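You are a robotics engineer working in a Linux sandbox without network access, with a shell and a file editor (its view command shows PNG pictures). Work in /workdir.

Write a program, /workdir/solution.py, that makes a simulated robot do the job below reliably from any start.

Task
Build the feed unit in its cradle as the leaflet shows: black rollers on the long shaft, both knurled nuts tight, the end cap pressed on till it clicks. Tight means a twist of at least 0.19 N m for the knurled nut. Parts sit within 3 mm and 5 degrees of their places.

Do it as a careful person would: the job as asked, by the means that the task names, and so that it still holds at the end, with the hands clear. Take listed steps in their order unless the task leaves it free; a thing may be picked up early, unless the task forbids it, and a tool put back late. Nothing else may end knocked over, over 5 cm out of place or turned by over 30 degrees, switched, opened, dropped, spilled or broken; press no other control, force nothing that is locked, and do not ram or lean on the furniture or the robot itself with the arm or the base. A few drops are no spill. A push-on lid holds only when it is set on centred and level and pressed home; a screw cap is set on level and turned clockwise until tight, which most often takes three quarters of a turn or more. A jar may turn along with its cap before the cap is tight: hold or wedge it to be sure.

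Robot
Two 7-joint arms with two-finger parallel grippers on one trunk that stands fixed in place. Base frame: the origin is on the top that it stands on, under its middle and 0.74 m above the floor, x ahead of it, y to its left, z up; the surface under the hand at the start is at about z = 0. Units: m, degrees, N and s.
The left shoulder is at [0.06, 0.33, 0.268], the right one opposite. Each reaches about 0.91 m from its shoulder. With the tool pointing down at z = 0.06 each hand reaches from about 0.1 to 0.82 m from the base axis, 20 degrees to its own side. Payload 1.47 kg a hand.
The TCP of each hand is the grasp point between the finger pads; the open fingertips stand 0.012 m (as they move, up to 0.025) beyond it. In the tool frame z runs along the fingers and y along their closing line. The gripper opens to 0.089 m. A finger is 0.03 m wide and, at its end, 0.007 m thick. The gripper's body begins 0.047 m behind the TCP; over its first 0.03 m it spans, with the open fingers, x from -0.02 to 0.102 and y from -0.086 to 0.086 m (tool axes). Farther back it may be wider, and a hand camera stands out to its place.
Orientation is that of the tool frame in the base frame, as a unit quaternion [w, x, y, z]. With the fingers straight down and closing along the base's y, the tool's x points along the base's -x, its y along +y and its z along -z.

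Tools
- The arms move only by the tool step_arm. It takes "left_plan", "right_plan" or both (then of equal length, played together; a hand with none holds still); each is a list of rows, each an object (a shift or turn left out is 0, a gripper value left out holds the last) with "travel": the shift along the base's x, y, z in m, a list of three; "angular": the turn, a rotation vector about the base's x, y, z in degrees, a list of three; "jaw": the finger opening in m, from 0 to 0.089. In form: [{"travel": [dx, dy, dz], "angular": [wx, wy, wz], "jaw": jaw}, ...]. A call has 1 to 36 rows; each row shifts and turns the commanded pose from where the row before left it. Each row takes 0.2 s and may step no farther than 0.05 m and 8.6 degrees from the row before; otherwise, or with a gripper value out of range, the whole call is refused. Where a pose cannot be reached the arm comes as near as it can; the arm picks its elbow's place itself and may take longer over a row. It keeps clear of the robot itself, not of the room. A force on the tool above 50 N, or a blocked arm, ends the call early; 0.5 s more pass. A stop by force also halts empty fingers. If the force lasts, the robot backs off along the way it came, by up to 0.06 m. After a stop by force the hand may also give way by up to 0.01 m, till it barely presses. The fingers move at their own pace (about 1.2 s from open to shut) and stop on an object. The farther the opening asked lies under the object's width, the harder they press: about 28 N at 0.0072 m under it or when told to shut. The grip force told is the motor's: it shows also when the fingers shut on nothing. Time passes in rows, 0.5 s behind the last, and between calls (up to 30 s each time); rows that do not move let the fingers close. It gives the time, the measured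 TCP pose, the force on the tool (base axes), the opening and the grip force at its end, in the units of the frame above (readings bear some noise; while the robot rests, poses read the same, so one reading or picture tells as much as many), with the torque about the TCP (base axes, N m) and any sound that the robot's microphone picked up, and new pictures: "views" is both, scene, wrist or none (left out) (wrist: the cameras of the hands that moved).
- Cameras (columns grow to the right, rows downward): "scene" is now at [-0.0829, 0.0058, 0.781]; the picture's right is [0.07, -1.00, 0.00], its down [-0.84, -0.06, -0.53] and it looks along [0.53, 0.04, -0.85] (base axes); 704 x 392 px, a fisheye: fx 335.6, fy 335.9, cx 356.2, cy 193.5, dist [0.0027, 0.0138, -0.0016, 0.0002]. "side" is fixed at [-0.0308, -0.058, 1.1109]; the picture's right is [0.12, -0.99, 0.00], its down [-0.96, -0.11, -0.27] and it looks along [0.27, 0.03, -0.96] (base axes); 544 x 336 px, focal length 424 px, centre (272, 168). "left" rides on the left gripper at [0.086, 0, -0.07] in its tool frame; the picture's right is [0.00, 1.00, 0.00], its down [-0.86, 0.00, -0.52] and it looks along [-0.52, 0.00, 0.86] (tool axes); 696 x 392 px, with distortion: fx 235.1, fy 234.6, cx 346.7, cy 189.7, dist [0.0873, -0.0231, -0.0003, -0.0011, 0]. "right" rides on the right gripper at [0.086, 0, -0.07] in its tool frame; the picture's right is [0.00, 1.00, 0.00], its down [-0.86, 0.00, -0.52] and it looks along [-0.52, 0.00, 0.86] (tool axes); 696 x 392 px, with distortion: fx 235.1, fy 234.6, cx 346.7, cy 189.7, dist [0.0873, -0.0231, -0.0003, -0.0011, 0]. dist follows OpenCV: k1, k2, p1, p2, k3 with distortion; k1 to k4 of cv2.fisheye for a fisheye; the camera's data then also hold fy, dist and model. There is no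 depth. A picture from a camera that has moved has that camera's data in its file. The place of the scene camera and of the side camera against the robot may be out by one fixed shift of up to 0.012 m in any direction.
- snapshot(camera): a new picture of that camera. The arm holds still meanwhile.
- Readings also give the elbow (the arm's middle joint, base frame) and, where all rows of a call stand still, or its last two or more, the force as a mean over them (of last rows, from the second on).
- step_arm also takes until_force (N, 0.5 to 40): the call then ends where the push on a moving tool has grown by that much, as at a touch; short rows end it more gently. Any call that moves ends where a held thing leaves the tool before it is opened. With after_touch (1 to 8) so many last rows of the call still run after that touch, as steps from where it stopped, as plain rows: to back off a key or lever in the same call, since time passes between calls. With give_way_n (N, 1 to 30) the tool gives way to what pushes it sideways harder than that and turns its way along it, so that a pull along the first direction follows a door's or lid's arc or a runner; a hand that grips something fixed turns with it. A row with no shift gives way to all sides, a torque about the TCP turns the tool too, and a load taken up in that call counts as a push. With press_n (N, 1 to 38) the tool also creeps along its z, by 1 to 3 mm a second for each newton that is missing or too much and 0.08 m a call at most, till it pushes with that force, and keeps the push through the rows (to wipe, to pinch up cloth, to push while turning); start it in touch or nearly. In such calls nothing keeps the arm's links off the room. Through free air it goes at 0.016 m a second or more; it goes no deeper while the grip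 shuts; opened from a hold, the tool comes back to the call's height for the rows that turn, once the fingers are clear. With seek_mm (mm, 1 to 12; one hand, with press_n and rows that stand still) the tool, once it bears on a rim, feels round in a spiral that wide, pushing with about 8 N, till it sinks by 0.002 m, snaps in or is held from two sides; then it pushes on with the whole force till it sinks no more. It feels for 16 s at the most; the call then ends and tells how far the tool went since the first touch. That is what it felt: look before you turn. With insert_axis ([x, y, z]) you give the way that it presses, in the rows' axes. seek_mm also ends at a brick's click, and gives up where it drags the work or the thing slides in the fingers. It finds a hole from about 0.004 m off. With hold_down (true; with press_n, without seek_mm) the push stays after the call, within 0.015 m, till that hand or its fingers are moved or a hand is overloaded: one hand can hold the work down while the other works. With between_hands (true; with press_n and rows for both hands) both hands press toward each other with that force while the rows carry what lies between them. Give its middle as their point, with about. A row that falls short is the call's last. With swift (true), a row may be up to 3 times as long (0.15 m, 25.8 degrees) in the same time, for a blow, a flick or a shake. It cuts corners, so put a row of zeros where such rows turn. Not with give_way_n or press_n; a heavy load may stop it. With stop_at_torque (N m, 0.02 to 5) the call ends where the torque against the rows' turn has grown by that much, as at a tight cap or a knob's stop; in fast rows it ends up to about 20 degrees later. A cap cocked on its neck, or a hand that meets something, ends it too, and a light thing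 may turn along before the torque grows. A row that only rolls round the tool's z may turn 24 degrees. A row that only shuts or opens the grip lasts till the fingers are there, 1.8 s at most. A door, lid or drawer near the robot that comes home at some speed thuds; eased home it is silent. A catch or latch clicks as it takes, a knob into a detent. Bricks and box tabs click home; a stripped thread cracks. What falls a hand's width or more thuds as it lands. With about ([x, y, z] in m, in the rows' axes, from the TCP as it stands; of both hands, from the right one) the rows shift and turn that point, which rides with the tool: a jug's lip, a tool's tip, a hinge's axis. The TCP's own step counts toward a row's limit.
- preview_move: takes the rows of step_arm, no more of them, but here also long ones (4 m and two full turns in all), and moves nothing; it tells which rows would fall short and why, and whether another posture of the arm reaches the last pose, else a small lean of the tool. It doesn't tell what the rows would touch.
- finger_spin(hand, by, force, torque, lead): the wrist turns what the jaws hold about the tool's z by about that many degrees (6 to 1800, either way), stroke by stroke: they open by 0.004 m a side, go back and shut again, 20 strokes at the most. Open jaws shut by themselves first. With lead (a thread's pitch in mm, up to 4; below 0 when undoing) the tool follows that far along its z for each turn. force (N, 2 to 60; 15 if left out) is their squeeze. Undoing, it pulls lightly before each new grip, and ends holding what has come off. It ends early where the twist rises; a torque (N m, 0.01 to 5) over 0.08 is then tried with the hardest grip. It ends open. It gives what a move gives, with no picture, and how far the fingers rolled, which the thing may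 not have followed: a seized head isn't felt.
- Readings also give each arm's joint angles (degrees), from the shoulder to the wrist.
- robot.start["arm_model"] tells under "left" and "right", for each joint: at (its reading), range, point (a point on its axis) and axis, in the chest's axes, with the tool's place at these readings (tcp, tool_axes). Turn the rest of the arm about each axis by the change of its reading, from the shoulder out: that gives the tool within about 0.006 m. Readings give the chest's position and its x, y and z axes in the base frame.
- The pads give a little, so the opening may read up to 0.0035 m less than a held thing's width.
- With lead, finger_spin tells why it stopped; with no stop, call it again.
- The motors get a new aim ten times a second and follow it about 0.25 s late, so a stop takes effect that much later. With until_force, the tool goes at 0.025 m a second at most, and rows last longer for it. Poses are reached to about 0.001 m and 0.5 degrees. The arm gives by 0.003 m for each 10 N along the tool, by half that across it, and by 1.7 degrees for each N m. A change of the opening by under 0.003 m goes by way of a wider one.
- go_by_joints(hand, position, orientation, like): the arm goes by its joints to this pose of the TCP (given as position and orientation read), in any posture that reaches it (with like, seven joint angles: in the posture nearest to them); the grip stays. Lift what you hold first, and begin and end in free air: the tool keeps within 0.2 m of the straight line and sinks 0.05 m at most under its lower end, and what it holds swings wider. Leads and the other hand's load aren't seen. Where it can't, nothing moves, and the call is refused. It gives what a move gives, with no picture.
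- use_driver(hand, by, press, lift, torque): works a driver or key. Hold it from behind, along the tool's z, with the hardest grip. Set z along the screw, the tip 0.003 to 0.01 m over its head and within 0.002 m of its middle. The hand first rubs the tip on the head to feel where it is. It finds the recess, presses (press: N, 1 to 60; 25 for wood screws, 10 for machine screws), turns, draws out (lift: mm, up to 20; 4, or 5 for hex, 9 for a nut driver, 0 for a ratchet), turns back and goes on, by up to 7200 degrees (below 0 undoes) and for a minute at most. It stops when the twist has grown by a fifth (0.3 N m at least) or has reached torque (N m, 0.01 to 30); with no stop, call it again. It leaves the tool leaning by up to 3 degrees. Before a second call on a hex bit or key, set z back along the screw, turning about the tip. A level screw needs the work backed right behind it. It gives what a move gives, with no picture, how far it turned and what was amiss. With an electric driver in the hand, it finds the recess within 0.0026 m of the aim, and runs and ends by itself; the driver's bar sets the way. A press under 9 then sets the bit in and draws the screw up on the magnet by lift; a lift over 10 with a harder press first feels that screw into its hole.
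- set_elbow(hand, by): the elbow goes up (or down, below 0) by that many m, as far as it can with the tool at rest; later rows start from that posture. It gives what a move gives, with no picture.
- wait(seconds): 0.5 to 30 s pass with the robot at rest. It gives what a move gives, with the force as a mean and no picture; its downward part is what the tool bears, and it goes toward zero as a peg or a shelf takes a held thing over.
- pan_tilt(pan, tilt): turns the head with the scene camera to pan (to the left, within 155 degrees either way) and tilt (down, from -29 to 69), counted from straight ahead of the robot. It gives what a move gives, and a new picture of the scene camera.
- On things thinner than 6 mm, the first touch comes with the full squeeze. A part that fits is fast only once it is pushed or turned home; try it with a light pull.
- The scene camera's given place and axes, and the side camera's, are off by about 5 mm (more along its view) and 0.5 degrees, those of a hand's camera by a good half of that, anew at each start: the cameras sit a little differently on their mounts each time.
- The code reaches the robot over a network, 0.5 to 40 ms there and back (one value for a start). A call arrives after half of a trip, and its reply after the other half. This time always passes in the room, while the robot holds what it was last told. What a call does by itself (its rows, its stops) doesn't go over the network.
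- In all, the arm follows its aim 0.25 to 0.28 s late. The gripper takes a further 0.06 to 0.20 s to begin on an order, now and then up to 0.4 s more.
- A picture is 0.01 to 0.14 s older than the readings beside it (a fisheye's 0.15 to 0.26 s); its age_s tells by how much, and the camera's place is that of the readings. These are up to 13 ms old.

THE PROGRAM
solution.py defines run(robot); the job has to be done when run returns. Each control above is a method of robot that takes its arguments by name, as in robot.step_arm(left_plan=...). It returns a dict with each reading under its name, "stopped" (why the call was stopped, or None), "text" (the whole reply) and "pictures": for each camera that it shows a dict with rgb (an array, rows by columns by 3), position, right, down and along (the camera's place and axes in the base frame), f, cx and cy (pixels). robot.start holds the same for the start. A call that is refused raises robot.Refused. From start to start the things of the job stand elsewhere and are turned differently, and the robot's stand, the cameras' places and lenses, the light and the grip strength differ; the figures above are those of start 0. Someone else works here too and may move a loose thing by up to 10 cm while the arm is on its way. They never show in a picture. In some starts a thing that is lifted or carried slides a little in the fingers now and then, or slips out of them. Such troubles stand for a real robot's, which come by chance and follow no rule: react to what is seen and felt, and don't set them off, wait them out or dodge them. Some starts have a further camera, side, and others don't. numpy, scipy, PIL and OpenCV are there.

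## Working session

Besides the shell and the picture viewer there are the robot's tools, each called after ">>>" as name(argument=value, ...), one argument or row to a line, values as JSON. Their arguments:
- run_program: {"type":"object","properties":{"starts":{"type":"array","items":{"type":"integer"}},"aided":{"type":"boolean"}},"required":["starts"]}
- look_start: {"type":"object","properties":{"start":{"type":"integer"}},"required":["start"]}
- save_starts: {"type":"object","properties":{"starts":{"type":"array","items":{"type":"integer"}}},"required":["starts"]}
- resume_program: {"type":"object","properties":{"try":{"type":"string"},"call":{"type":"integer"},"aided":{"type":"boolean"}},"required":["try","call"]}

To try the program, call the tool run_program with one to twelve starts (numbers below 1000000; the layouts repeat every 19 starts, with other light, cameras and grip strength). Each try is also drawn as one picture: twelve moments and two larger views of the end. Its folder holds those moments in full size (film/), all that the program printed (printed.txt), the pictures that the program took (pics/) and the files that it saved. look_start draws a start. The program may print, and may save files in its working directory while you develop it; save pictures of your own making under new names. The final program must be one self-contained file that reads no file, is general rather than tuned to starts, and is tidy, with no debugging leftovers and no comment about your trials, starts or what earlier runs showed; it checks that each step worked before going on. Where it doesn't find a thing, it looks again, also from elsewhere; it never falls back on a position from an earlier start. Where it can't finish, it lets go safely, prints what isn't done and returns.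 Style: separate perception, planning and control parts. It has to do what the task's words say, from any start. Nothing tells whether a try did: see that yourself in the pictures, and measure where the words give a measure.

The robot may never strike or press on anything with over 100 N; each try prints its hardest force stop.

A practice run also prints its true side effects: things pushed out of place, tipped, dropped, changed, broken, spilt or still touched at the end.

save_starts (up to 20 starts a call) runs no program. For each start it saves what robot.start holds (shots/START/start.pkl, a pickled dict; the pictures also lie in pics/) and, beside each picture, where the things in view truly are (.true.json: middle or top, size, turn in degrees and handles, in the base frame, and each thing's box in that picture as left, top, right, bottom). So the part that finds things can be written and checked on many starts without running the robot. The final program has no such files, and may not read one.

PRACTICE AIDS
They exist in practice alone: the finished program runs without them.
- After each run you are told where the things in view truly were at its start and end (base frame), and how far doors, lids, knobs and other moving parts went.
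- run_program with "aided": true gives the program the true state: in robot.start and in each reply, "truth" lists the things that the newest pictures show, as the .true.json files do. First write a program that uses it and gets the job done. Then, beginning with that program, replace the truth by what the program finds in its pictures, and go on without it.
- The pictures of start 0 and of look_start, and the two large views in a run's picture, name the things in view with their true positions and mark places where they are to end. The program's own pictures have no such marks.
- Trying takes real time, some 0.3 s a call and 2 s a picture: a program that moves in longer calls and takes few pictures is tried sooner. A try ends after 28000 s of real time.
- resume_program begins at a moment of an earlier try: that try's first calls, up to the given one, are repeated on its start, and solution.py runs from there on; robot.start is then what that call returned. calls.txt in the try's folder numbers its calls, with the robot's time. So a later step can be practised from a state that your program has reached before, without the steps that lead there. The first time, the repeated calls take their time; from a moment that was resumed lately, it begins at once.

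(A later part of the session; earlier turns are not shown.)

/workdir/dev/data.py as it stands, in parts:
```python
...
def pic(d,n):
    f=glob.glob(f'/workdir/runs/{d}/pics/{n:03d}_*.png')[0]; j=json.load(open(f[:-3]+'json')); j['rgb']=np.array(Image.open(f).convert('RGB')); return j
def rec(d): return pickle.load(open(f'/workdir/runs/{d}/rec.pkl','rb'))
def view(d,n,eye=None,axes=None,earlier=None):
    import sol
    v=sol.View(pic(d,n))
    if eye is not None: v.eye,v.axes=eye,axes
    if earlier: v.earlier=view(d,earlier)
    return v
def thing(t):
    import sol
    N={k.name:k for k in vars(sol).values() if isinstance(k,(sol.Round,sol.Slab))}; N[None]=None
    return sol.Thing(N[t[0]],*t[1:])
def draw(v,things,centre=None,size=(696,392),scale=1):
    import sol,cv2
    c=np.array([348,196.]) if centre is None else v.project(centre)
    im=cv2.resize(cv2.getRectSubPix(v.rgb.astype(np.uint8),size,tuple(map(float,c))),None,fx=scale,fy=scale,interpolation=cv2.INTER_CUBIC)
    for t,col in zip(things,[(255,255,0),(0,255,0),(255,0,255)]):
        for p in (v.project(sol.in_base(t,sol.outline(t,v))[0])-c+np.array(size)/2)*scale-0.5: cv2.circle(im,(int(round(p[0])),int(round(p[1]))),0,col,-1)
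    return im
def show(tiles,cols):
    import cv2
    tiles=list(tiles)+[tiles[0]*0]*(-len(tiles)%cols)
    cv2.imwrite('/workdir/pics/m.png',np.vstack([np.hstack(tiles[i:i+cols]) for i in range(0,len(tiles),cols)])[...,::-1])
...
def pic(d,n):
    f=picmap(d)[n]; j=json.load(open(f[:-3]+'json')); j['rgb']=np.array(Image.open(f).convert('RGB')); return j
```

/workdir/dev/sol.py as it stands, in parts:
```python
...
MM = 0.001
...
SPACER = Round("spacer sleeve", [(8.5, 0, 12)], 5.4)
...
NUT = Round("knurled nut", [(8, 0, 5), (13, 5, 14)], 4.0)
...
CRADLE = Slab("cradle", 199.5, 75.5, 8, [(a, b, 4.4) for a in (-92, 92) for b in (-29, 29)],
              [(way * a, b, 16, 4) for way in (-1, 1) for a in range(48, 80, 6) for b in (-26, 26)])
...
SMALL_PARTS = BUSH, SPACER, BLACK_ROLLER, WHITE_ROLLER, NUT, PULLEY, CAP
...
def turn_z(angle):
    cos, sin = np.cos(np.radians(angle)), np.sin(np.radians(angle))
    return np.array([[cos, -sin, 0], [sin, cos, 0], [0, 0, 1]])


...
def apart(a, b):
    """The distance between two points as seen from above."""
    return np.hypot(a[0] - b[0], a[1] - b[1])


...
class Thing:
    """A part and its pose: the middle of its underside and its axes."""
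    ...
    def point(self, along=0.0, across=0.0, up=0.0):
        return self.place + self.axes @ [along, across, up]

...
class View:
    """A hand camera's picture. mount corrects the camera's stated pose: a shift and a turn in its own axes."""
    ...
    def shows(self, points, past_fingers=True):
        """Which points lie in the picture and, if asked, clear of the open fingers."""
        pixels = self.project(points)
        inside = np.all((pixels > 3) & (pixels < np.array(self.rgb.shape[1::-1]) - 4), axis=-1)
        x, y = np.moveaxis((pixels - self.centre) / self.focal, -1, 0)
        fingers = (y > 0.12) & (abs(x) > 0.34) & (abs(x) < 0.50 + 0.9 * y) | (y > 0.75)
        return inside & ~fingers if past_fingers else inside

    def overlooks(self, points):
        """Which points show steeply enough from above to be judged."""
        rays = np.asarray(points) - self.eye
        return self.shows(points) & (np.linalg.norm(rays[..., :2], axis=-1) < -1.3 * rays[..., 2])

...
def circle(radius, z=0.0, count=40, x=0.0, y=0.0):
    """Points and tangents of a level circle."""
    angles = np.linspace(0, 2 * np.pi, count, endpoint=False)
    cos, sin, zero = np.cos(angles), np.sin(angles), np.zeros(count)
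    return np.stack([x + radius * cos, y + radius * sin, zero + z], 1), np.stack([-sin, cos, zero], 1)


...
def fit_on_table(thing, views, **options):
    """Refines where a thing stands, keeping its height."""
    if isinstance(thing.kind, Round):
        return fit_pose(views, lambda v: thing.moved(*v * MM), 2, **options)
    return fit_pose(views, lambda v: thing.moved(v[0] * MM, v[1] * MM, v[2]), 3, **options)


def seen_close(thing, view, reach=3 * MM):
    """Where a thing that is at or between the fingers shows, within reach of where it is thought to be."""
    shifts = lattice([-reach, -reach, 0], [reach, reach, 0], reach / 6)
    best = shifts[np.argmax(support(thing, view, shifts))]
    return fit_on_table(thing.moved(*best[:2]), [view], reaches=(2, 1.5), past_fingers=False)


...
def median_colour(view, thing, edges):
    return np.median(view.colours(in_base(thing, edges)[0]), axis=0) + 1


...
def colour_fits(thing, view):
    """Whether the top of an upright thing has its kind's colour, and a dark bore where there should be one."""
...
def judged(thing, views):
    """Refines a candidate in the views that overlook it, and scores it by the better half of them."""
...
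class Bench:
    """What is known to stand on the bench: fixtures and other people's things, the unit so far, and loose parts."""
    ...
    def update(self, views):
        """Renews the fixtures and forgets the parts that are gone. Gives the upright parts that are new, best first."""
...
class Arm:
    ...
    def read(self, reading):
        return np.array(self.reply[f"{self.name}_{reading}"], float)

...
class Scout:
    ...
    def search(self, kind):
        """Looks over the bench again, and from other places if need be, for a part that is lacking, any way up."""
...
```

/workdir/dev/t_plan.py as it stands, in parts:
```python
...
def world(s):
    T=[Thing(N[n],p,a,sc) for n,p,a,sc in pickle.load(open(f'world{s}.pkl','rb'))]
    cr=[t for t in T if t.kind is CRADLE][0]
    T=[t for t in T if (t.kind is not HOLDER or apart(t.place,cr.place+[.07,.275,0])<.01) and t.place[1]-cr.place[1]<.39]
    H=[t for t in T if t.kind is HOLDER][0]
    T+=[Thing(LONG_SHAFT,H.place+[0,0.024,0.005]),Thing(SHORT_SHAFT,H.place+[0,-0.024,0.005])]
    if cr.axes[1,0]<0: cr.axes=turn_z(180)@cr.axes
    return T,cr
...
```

```bash
cd /workdir/dev; cat > t_seat.py <<'E'
from sol import *
from data import *
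import collections,os,sys
def seat(t,v):
    s=seen_close(t,v,1.5*MM); k=t.kind
    if isinstance(k,Slab): return s.score,s
    face=median_colour(v,t,circle((k.radius+k.bore)/2,k.height))
    ok=k not in (SPACER,) or face[1]>0.83*face[0]
    return s.score*ok*(apart(s.place,t.place)<3*MM),s
S=collections.defaultdict(lambda:collections.defaultdict(list)); tiles=[]
for d in sorted(os.listdir('../runs')):
    if not d.startswith('015'): continue
    R=rec(d); prev=None; last=None
    for r in R:
        if r['who']=='fit': prev=r
        if r['who']=='seat_high':
            t=thing(r['thing']); key=r['step'],r['thing'][0]
            for w,x in (('after',r),('before',prev),('before',last)):
                if x:
                    v=view(d,x['n'],*x['eye']); sc,s=seat(t,v); S[key][w].append(sc)
                    if r['step']==5 and x is not last: tiles.append(draw(v,[],t.middle,(40,40),4))
            last=r
for k in sorted(S): print(k[0],k[1][:8].ljust(8),*[w+' '+' '.join('%2d'%round(100*x) for x in np.percentile(v,[0,50,90,100]))+' |' for w,v in S[k].items()])
show(tiles,8)
E
OMP_NUM_THREADS=1 python t_seat.py
```

```text
0 lower fr after 66 71 74 78 | before 13 14 16 20 |
1 flanged  after 47 61 73 77 | before  0 19 20 21 |
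2 flanged  after 51 57 73 74 | before  0 24 31 31 |
3 long sha after 44 49 53 54 | before 16 23 26 28 |
4 short sh after 40 49 50 52 | before 13 20 24 26 |
5 spacer s after 27 28 33 33 | before  0 26 30 33 |
6 spacer s after 23 35 40 43 | before  0 29 34 43 |
7 black ro after 30 40 47 50 | before  0 17 19 23 |
8 white ro after 34 44 56 59 | before 13 18 23 25 |
9 spacer s after 31 44 54 55 | before 11 18 21 22 |
10 spacer s after 32 44 47 47 | before  0 19 27 30 |
11 black ro after 38 41 46 47 | before 16 20 23 24 |
12 white ro after 40 42 46 46 | before 12 21 24 26 |
13 top plat after 58 60 61 62 | before  7 19 31 33 |
14 flanged  after 43 49 50 50 | before  0 18 23 24 |
15 flanged  after 46 53 58 61 | before 22 26 29 31 |
16 knurled  after 50 59 60 61 | before 12 18 24 25 |
17 knurled  after 51 55 57 58 | before  0 14 19 19 |
18 belt pul after 51 52 54 54 | before 13 16 18 21 |
19 end cap  after 44 47 56 58 | before 17 22 25 25 |
```

View /workdir/pics/m.png

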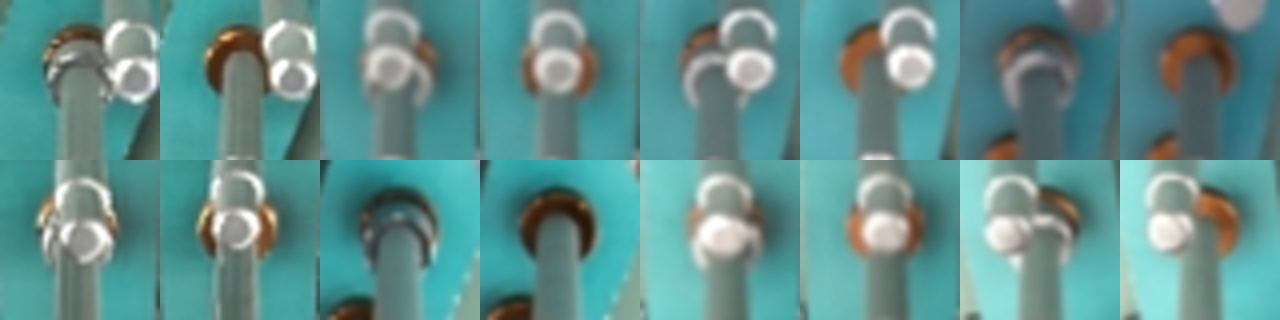

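```bash
cd /workdir/runs; grep -E "TUMB|EXAM" 015_start{0,3,5,7,10,11,12}/trace.txt | sed 's/015_start//; s/.trace.txt//; s/array//g' | cut -c1-200; grep -h -B2 "slipped" 015_*/trace.txt | cut -c1-110; grep -E "TAKE" 015_start0/trace.txt | sed -n '6,10p' | cut -c1-150; grep -c snapshot 015_start3/trace.txt; sed -n '1,79p' 015_start3/trace.txt | grep step | cut -c1-60 | paste - - 
```

```text
0:# 196 TUMB long shaft [(([218.,  87.,   6.]), 0.2), (([233.,  97.,   6.]), 0.17), (([198.,  74.,   8.]), 0.14), (([260., 114.,   4.]), 0.14)]
0:# 205 EXAM long shaft [218.1  87.5   5.9] 0.20 -> [213.1  84.7   6.1] lean 90 score 0.24 true [ 0.9  0.3 -1.1 90. ]
3:# 305 EXAM end cap [ 418.5 -222.5    7. ] 0.55 -> [ 420.4 -219.8    5.8] lean 1 score 0.22 true None
3:# 316 EXAM knurled nut [ 186.  -221.7    7. ] 0.54 -> [ 187.4 -220.4    7.4] lean 4 score 0.39 true None
3:# 326 EXAM spacer sleeve [ 258.1 -251.3    6. ] 0.43 -> [ 258.  -249.7    7.1] lean 178 score 0.41 true [-1.   0.7 -1.1  0. ]
3:# 591 EXAM end cap [ 418.6 -222.5    7. ] 0.55 -> [ 415.4 -219.     6.7] lean 3 score 0.24 true None
3:# 635 EXAM end cap [ 418.5 -221.5    7. ] 0.55 -> [ 418.4 -221.1    7.4] lean 1 score 0.51 true None
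5:# 313 EXAM black roller [  58.5 -470.2   10. ] 0.61 -> [  58.6 -469.3    9.4] lean 177 score 0.40 true [ 1.4 -0.7  0.6  0. ]
5:# 396 EXAM white roller [ 382.4 -552.9   10. ] 0.62 -> [ 382.6 -552.7   10.2] lean 2 score 0.41 true [ 0.4 -0.3 -0.2  0. ]
7:# 303 EXAM white roller [ 157.8 -214.4   10. ] 0.60 -> [ 157.3 -214.6    9.9] lean 178 score 0.49 true [0.7 0.6 0.1 0. ]
10:# 502 EXAM end cap [ 244.9 -367.1    7. ] 0.60 -> [ 244.2 -366.5    6.6] lean 2 score 0.51 true None
11:# 400 EXAM black roller [ 298.7 -218.9   10. ] 0.69 -> [ 298.5 -218.9   10. ] lean 0 score 0.42 true [0.5 0.9 0.  0. ]
12:# 117 EXAM spacer sleeve [152.8  26.9   8. ] 0.59 -> [153.6  26.2   6.9] lean 180 score 0.41 true [ 0.4 -0.2 -0.9  0. ]
12:# 275 EXAM belt pulley [ 294.5 -225.4    7. ] 0.64 -> [ 294.8 -226.1    7.1] lean 180 score 0.42 true None
12:# 286 EXAM end cap [ 148.9 -335.3    7. ] 0.58 -> [ 149.  -335.4    7.2] lean 5 score 0.58 true None
164 275.3 step l 1  [392.4 273.8 118.9] [-0.7, -0.8, -0.8] 0.0079   
165 280.3 step l 21  [319.9 -12.3 246.5] [-0.3, 0.5, -0.2] 0.0003 the held thing left the tool; the commanded 
# 165 TROUBLE the long shaft slipped out of the fingers
--
85 151.0 step r 1  [ 265.5 -246.    29.3] [-0.8, 0.0, 0.5] 0.0358   
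86 153.2 step r 6  [ 314.9 -216.6   60.7] [-0.1, 0.1, 0.1] 0.0002 the held thing left the tool; the commanded 
# 86 TROUBLE the belt pulley slipped out of the fingers
--
117 207.9 step r 1  [ 189.5 -223.4   29.9] [-0.8, 0.2, 0.6] 0.0258   
118 209.9 step r 11  [ 197.  -155.4   56.8] [-0.3, 0.5, -0.3] 0.0 the held thing left the tool; the commanded 
# 118 TROUBLE the knurled nut slipped out of the fingers
# 135 TAKE 2 flanged bush left fit cost 0.5 [189.1  31.4   0. ] lean 0 tilt 0 0 roll 147 145 t 235.6
# 157 TAKE 3 long shaft left fit cost 0.4 [392.1 274.3   5. ] lean 0 tilt 0 0 roll 150 152 t 264.9
# 205 TAKE 3 long shaft left fit cost 0.9 [266.5 118.5   5. ] lean 90 tilt 0 -90 roll 92 204 t 372.6
# 227 TAKE 4 short shaft left fit cost 0.5 [392.2 226.3   5. ] lean 0 tilt 0 0 roll 157 155 t 432.0
# 250 TAKE 5 spacer sleeve left fit cost 0.7 [ 395.7 -123.1    0. ] lean 0 tilt 0 0 roll 203 162 t 461.7
152
1 7.6 step l 34  [ 90.4 680.  351.9] [0.5, 0.3, 0.4] 0.089  	2 12.9 step r 24  [ 380.2 -168.4  330. ] [1.0, 0.0, -1.5] 0.
5 18.2 step r 16  [ 460.1 -629.5  248.5] [0.0, -0.3, -0.2] 0	8 21.0 step r 5  [ 329.9 -624.5  249.8] [-0.6, 0.0, 0.1] 0.0
11 25.2 step r 13  [ 329.4 -527.3  251.6] [-0.5, 0.4, 0.0] 0	14 29.4 step r 13  [ 303.7 -386.4  250.8] [-0.4, 0.7, -0.1] 
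17 32.4 step r 6  [ 459.4 -426.4  249.8] [0.7, 0.0, 0.1] 0.0	20 35.7 step r 8  [ 331.1 -324.8  180. ] [-0.3, 0.5, 0.1] 0.
23 40.0 step r 13  [ 330.1 -327.4  181.1] [-0.8, 0.1, -0.7] 	26 44.2 step r 13  [ 330.8 -326.8  180.3] [-0.1, -0.1, 0.0] 
29 48.4 step r 13  [ 329.1 -326.5  178.1] [-0.1, -0.4, -1.2]	32 54.0 step r 16  [  92.1 -679.5  349.4] [0.3, -0.3, -0.4] 
33 61.6 step l 31  [460.2 -25.3 248. ] [1.1, 0.7, -0.6] 0.08	36 65.0 step l 5  [330.1 -26.4 249. ] [0.0, 0.6, 0.1] 0.089 
39 69.2 step l 13  [ 330.5 -129.2  250. ] [-0.1, 0.8, 0.1] 0	42 73.5 step l 13  [ 381.7 -115.9  251.6] [0.5, -0.3, 0.4] 0
45 84.9 step l 5  [377.9   3.8 299.6] [-0.3, 0.0, 0.6] 0.089	48 89.2 step l 10  [511.9  16.1 331.2] [0.1, -0.3, -1.1] 0.0
51 92.5 step l 8  [272.5  12.4 279.4] [-0.1, 0.2, -0.1] 0.08	54 95.4 step l 6  [ 307.3 -161.1  240.2] [0.3, 0.5, -0.1] 0.
57 99.5 step l 12  [ 282.3 -171.8  300.5] [1.3, 0.6, 1.1] 0.	60 109.1 step l 36  [ 91.1 678.1 348. ] [0.2, 0.6, -0.2] 0.0
61 110.6 step l 1  [ 91.  678.1 348. ] [1.2, 0.3, -0.7] 0.08	62 115.8 step r 23  [ 380.3 -654.4  300.6] [0.0, -0.2, 0.1] 
65 119.4 step r 10  [ 512.5 -644.3  328.6] [0.2, -0.3, -0.4]	68 122.7 step r 8  [ 268.  -665.6  280.8] [0.3, 0.2, -0.1] 0
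71 126.3 step r 10  [ 348.9 -406.   242.3] [0.0, 0.4, -0.2] 	74 129.5 step r 8  [ 305.1 -389.2  238.4] [0.3, 0.5, -0.3] 0
77 133.2 step r 10  [ 290.1 -466.7  299.7] [0.5, -0.4, 0.2] 	80 144.7 step r 11  [ 459.5 -599.3  149.7] [0.7, -0.4, -0.2]
81 148.9 step r 2 {'until_force': 6} [ 456.3 -599.    59.3] 	84 150.7 step r 1  [ 458.  -601.9   58.3] [-0.3, 0.9, 0.6] 0
85 151.4 step r 1  [ 458.  -601.6   56.9] [0.5, 0.2, -0.2] 0	86 153.1 step r 1 {'until_force': 6} [ 458.7 -600.6   28.6] 
87 154.3 step r 1  [ 458.8 -600.7   28.9] [-0.7, 0.5, 1.3] 0	88 156.8 step r 10  [ 352.6 -607.6   54.5] [-0.5, -0.8, -0.7
89 158.1 step r 1 {'until_force': 6} [ 355.  -605.3   37.4] 	90 159.4 step r 4 {'until_force': 5} [ 356.3 -605.6   29. ] 
91 160.4 step r 1  [ 356.2 -605.7   27.9] [-0.6, -0.6, 0.1] 	92 165.3 step r 16  [ 163.7 -509.2  150.9] [-0.1, 0.7, 0.4] 
93 169.5 step r 2 {'until_force': 6} [ 160.4 -510.7   56.4] 	96 171.4 step r 1  [ 162.5 -511.2   58. ] [-0.9, -0.4, -0.5]
97 173.1 step r 1 {'until_force': 6} [ 163.  -509.7   28.6] 	98 173.8 step r 1  [ 163.2 -511.    28.5] [-0.5, -0.6, 0.5] 
99 174.6 step r 1  [ 162.5 -511.8   29.6] [0.7, -0.5, 0.1] 0	100 175.3 step r 1  [ 162.4 -510.3   29.6] [0.8, 0.4, 0.6] 0
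```

```bash
cd /workdir/dev; grep SURVEY ../runs/015_start3/trace.txt; cat > t_sv.py <<'E'
from sol import *
from data import *
import sys,re
d=sys.argv[1]; cuts=list(map(int,sys.argv[2:]))
L=open(f'../runs/{d}/trace.txt').read()
m=[np.array(eval(x))*MM for x in re.findall(r'array\((\[.*?\])\)',re.search('SURVEY.*',L)[0])]
cam={int(n):c for n,c in re.findall(r"(\d+) snapshot \{'camera': '(\w+)'",L)}
cr=list(map(float,re.search(r'SURVEY \[(.*?)\]',L)[1].split()))
for lo,hi in zip(cuts,cuts[1:]):
    V=[View(pic(d,n),m[cam[n]=='left']) for n in cam if lo<n<=hi]
    b=Bench(Thing(CRADLE,np.array(cr)*MM,turn_z(90)))
    F=b.update(V); print(len(V),'views',len(F),[t.kind.name for t in b.fixtures if t.kind])
    print('; '.join(f"{t.kind.name[:6]} {t.place[0]*1000:.0f},{t.place[1]*1000:.0f} {t.score:.2f} n{sum(v.overlooks(t.place) for v in V)}" for t in sorted(F,key=lambda t:t.kind.name)))
    print([sum(v.overlooks(np.array(p)) for v in V) for p in ([.257,-.249,0.012],)])
E
OMP_NUM_THREADS=1 python t_sv.py 015_start3 4 44 79
```

```text
# 79 SURVEY [ 322.9 -325.7    0. ] 90.06 18 [array([ 0. ,  3.9,  4.4, -4.1,  1.5, -2.6]), array([ 0.1, -1. ,  1.7, -6.9, -3.2, -2.2])]
13 views 21 ['bush block', 'shaft holder', 'cradle']
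belt p 86,-583 0.55 n3; belt p 378,86 0.28 n4; black  163,-508 0.61 n7; black  270,-529 0.59 n8; black  613,-209 0.31 n2; end ca 396,-298 0.53 n10; flange 444,-172 0.54 n7; flange 447,-232 0.49 n7; flange 435,-328 0.42 n12; flange 305,-40 0.40 n4; knurle 187,-225 0.35 n6; long s 393,-26 0.46 n4; lower  192,-343 0.54 n8; short  392,-74 0.56 n5; spacer 474,-423 0.64 n6; spacer 135,-616 0.48 n3; spacer 252,-581 0.44 n6; spacer 257,-250 0.40 n7; top pl 400,-497 0.77 n9; white  467,-599 0.70 n3; white  407,-417 0.69 n9
[np.int64(6)]
11 views 21 ['bush block', 'shaft holder', 'cradle']
belt p 87,-584 0.54 n3; black  163,-508 0.62 n5; black  271,-529 0.57 n7; end ca 396,-298 0.56 n7; end ca 562,-484 0.31 n1; flange 443,-172 0.49 n5; flange 447,-233 0.45 n5; flange 435,-328 0.43 n6; flange 306,-41 0.39 n5; flange 444,87 0.29 n2; knurle 187,-226 0.47 n6; long s 393,-27 0.38 n4; lower  192,-343 0.57 n9; short  392,-75 0.40 n7; spacer 136,-616 0.52 n3; spacer 253,-582 0.47 n4; spacer 473,-424 0.45 n2; spacer 258,-251 0.35 n9; top pl 400,-497 0.76 n5; white  408,-418 0.72 n5; white  467,-599 0.68 n3
[np.int64(9)]
```

```bash
cd /workdir/dev; cat > /tmp/q.py <<'E'
import sys; sys.path.insert(0,'/workdir/dev')
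from t_plan import *
import re
T,cr=world(3); nuts=[t for t in T if t.kind is NUT]; print([(t.place,t.score) for t in nuts])
d='015_start3'
L=open(f'../runs/{d}/trace.txt').read()
m=[np.array(eval(x))*MM for x in re.findall(r'array\((\[.*?\])\)',re.search('SURVEY.*',L)[0])]
cam={int(n):c for n,c in re.findall(r"(\d+) snapshot \{'camera': '(\w+)'",L)}
t=max(nuts,key=lambda t:apart(t.place,(.187,-.225))); tiles=[]
for n in cam:
    if n<80:
        v=View(pic(d,n),m[cam[n]=='left'])
        if v.shows(t.place):
            print(n,v.overlooks(t.place),colour_fits(t,v),round(fit_on_table(t,[v]).score,2),np.round(apart(v.eye,t.place)/v.eye[2],2)); tiles.append(draw(v,[],t.middle,(60,60),3))
show(tiles,7)
E
python /tmp/q.py
```

```text
[(array([ 0.38, -0.15,  0.  ]), np.float64(0.5670958989711448)), (array([ 0.19, -0.22,  0.  ]), np.float64(0.5282978528865462))]
4 True True 0.39 0.21
7 False False 0.31 1.77
10 False False 0.35 1.74
13 True False 0.26 1.17
22 True True 0.5 0.64
28 True False 0.37 0.92
31 True False 0.36 1.04
35 True True 0.37 0.73
38 True False 0.35 0.69
41 True False 0.45 0.13
44 True False 0.46 0.15
50 True True 0.48 0.61
53 True False 0.43 0.48
56 True False 0.48 0.05
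59 True True 0.54 0.29
73 True False 0.41 0.83
76 True False 0.32 0.97
79 True False 0.36 1.11Traceback (most recent call last):
  File "/tmp/q.py", line 15, in <module>
    show(tiles,7)
    ~~~~^^^^^^^^^
TypeError: show() takes 1 positional argument but 2 were given
```

View /workdir/pics/m.png

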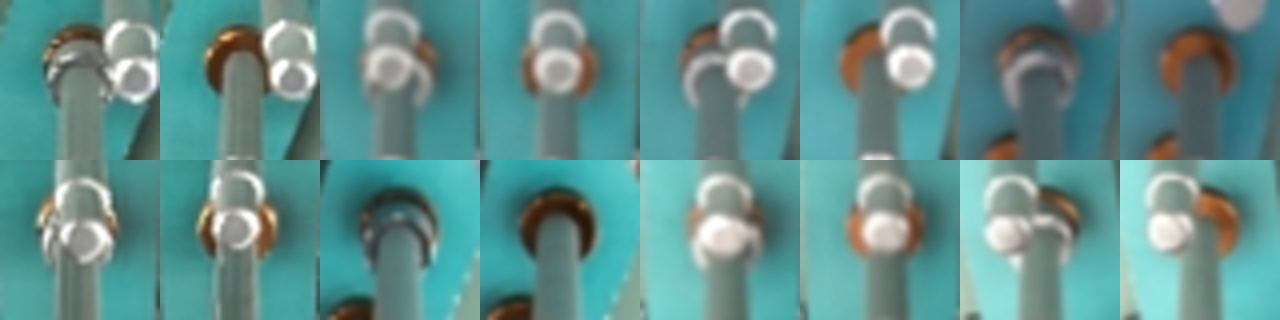

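```bash
cd /workdir/dev; cat > t_col.py <<'E'
from t_plan import world
from sol import *
from data import *
import re,os,collections
rows=[]
for d in sorted(os.listdir('../runs')):
    if not d.startswith('015'): continue
    L=open(f'../runs/{d}/trace.txt').read(); sv=re.search(r'# (\d+) SURVEY.*',L)
    if not sv: continue
    m=[np.array(eval(x))*MM for x in re.findall(r'array\((\[.*?\])\)',sv[0])]
    cam={int(n):c for n,c in re.findall(r"(\d+) snapshot \{'camera': '(\w+)'",L)}
    V=[View(pic(d,n),m[cam[n]=='left']) for n in cam if 4<n<=int(sv[1])]
    T,cr=world(int(d.split('start')[1])%19)
    for t in T:
        if t.kind in SMALL_PARTS:
            vs=[v for v in V if v.overlooks(t.point(up=t.kind.height))]; k=t.kind; R=[]
            for v in vs:
                b=median_colour(v,t,circle(k.radius+15*MM)); f=median_colour(v,t,circle((k.radius+k.bore)/2,k.height)); h=median_colour(v,t,circle(k.bore/2.5,k.height))
                R.append((colour_fits(t,v),f.mean(),f.mean()/b.mean(),f[1]/f[0],f[2]/f[0],h.mean()/f.mean()))
            R=np.array(R); rows.append((k.name,judged(Thing(k,t.place),V).score,d[9:],len(vs),R[:,0].mean(),np.median(R[:,1:],axis=0)))
for k in SMALL_PARTS:
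    r=sorted([x for x in rows if x[0]==k.name],key=lambda x:x[1]); M=np.array([x[5] for x in r])
    print(k.name,'min',M.min(0),'max',M.max(0))
    for x in r[:3]:
        if x[1]<0.42: print('    %.2f start %s n%d ok %.2f'%x[1:5],x[5])
E
OMP_NUM_THREADS=1 python t_col.py
```

```text
flanged bush min [53.81  0.41  0.55  0.25  0.1 ] max [202.47   1.12   0.83   0.57   0.84]
    0.34 start 15 n9 ok 0.44 [60.13  0.52  0.56  0.25  0.84]
    0.38 start 15 n4 ok 1.00 [84.56  0.95  0.57  0.28  0.26]
    0.40 start 3 n8 ok 0.88 [64.92  0.45  0.56  0.27  0.53]
spacer sleeve min [115.05   0.92   0.92   0.84   0.19] max [244.39   1.66   1.02   1.03   0.74]
    0.37 start 3 n16 ok 0.69 [146.14   0.92   0.93   0.89   0.65]
    0.39 start 16 n4 ok 1.00 [115.05   1.33   0.96   0.95   0.35]
black roller min [55.93  0.68  0.92  0.85  0.13] max [152.32   0.92   1.04   1.1    0.56]
white roller min [237.69   1.31   1.     0.99   0.39] max [255.92   2.62   1.01   1.02   0.9 ]
knurled nut min [106.41   0.76   0.95   0.93   0.21] max [235.29   1.78   1.04   1.06   0.7 ]
    0.21 start 3 n14 ok 0.29 [106.41   0.76   0.99   1.03   0.64]
belt pulley min [137.15   1.21   0.47   0.15   0.23] max [231.55   1.59   0.97   0.75   0.55]
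end cap min [103.83   1.07   0.35   0.29   0.94] max [194.97   1.45   0.71   0.65   1.07]
```

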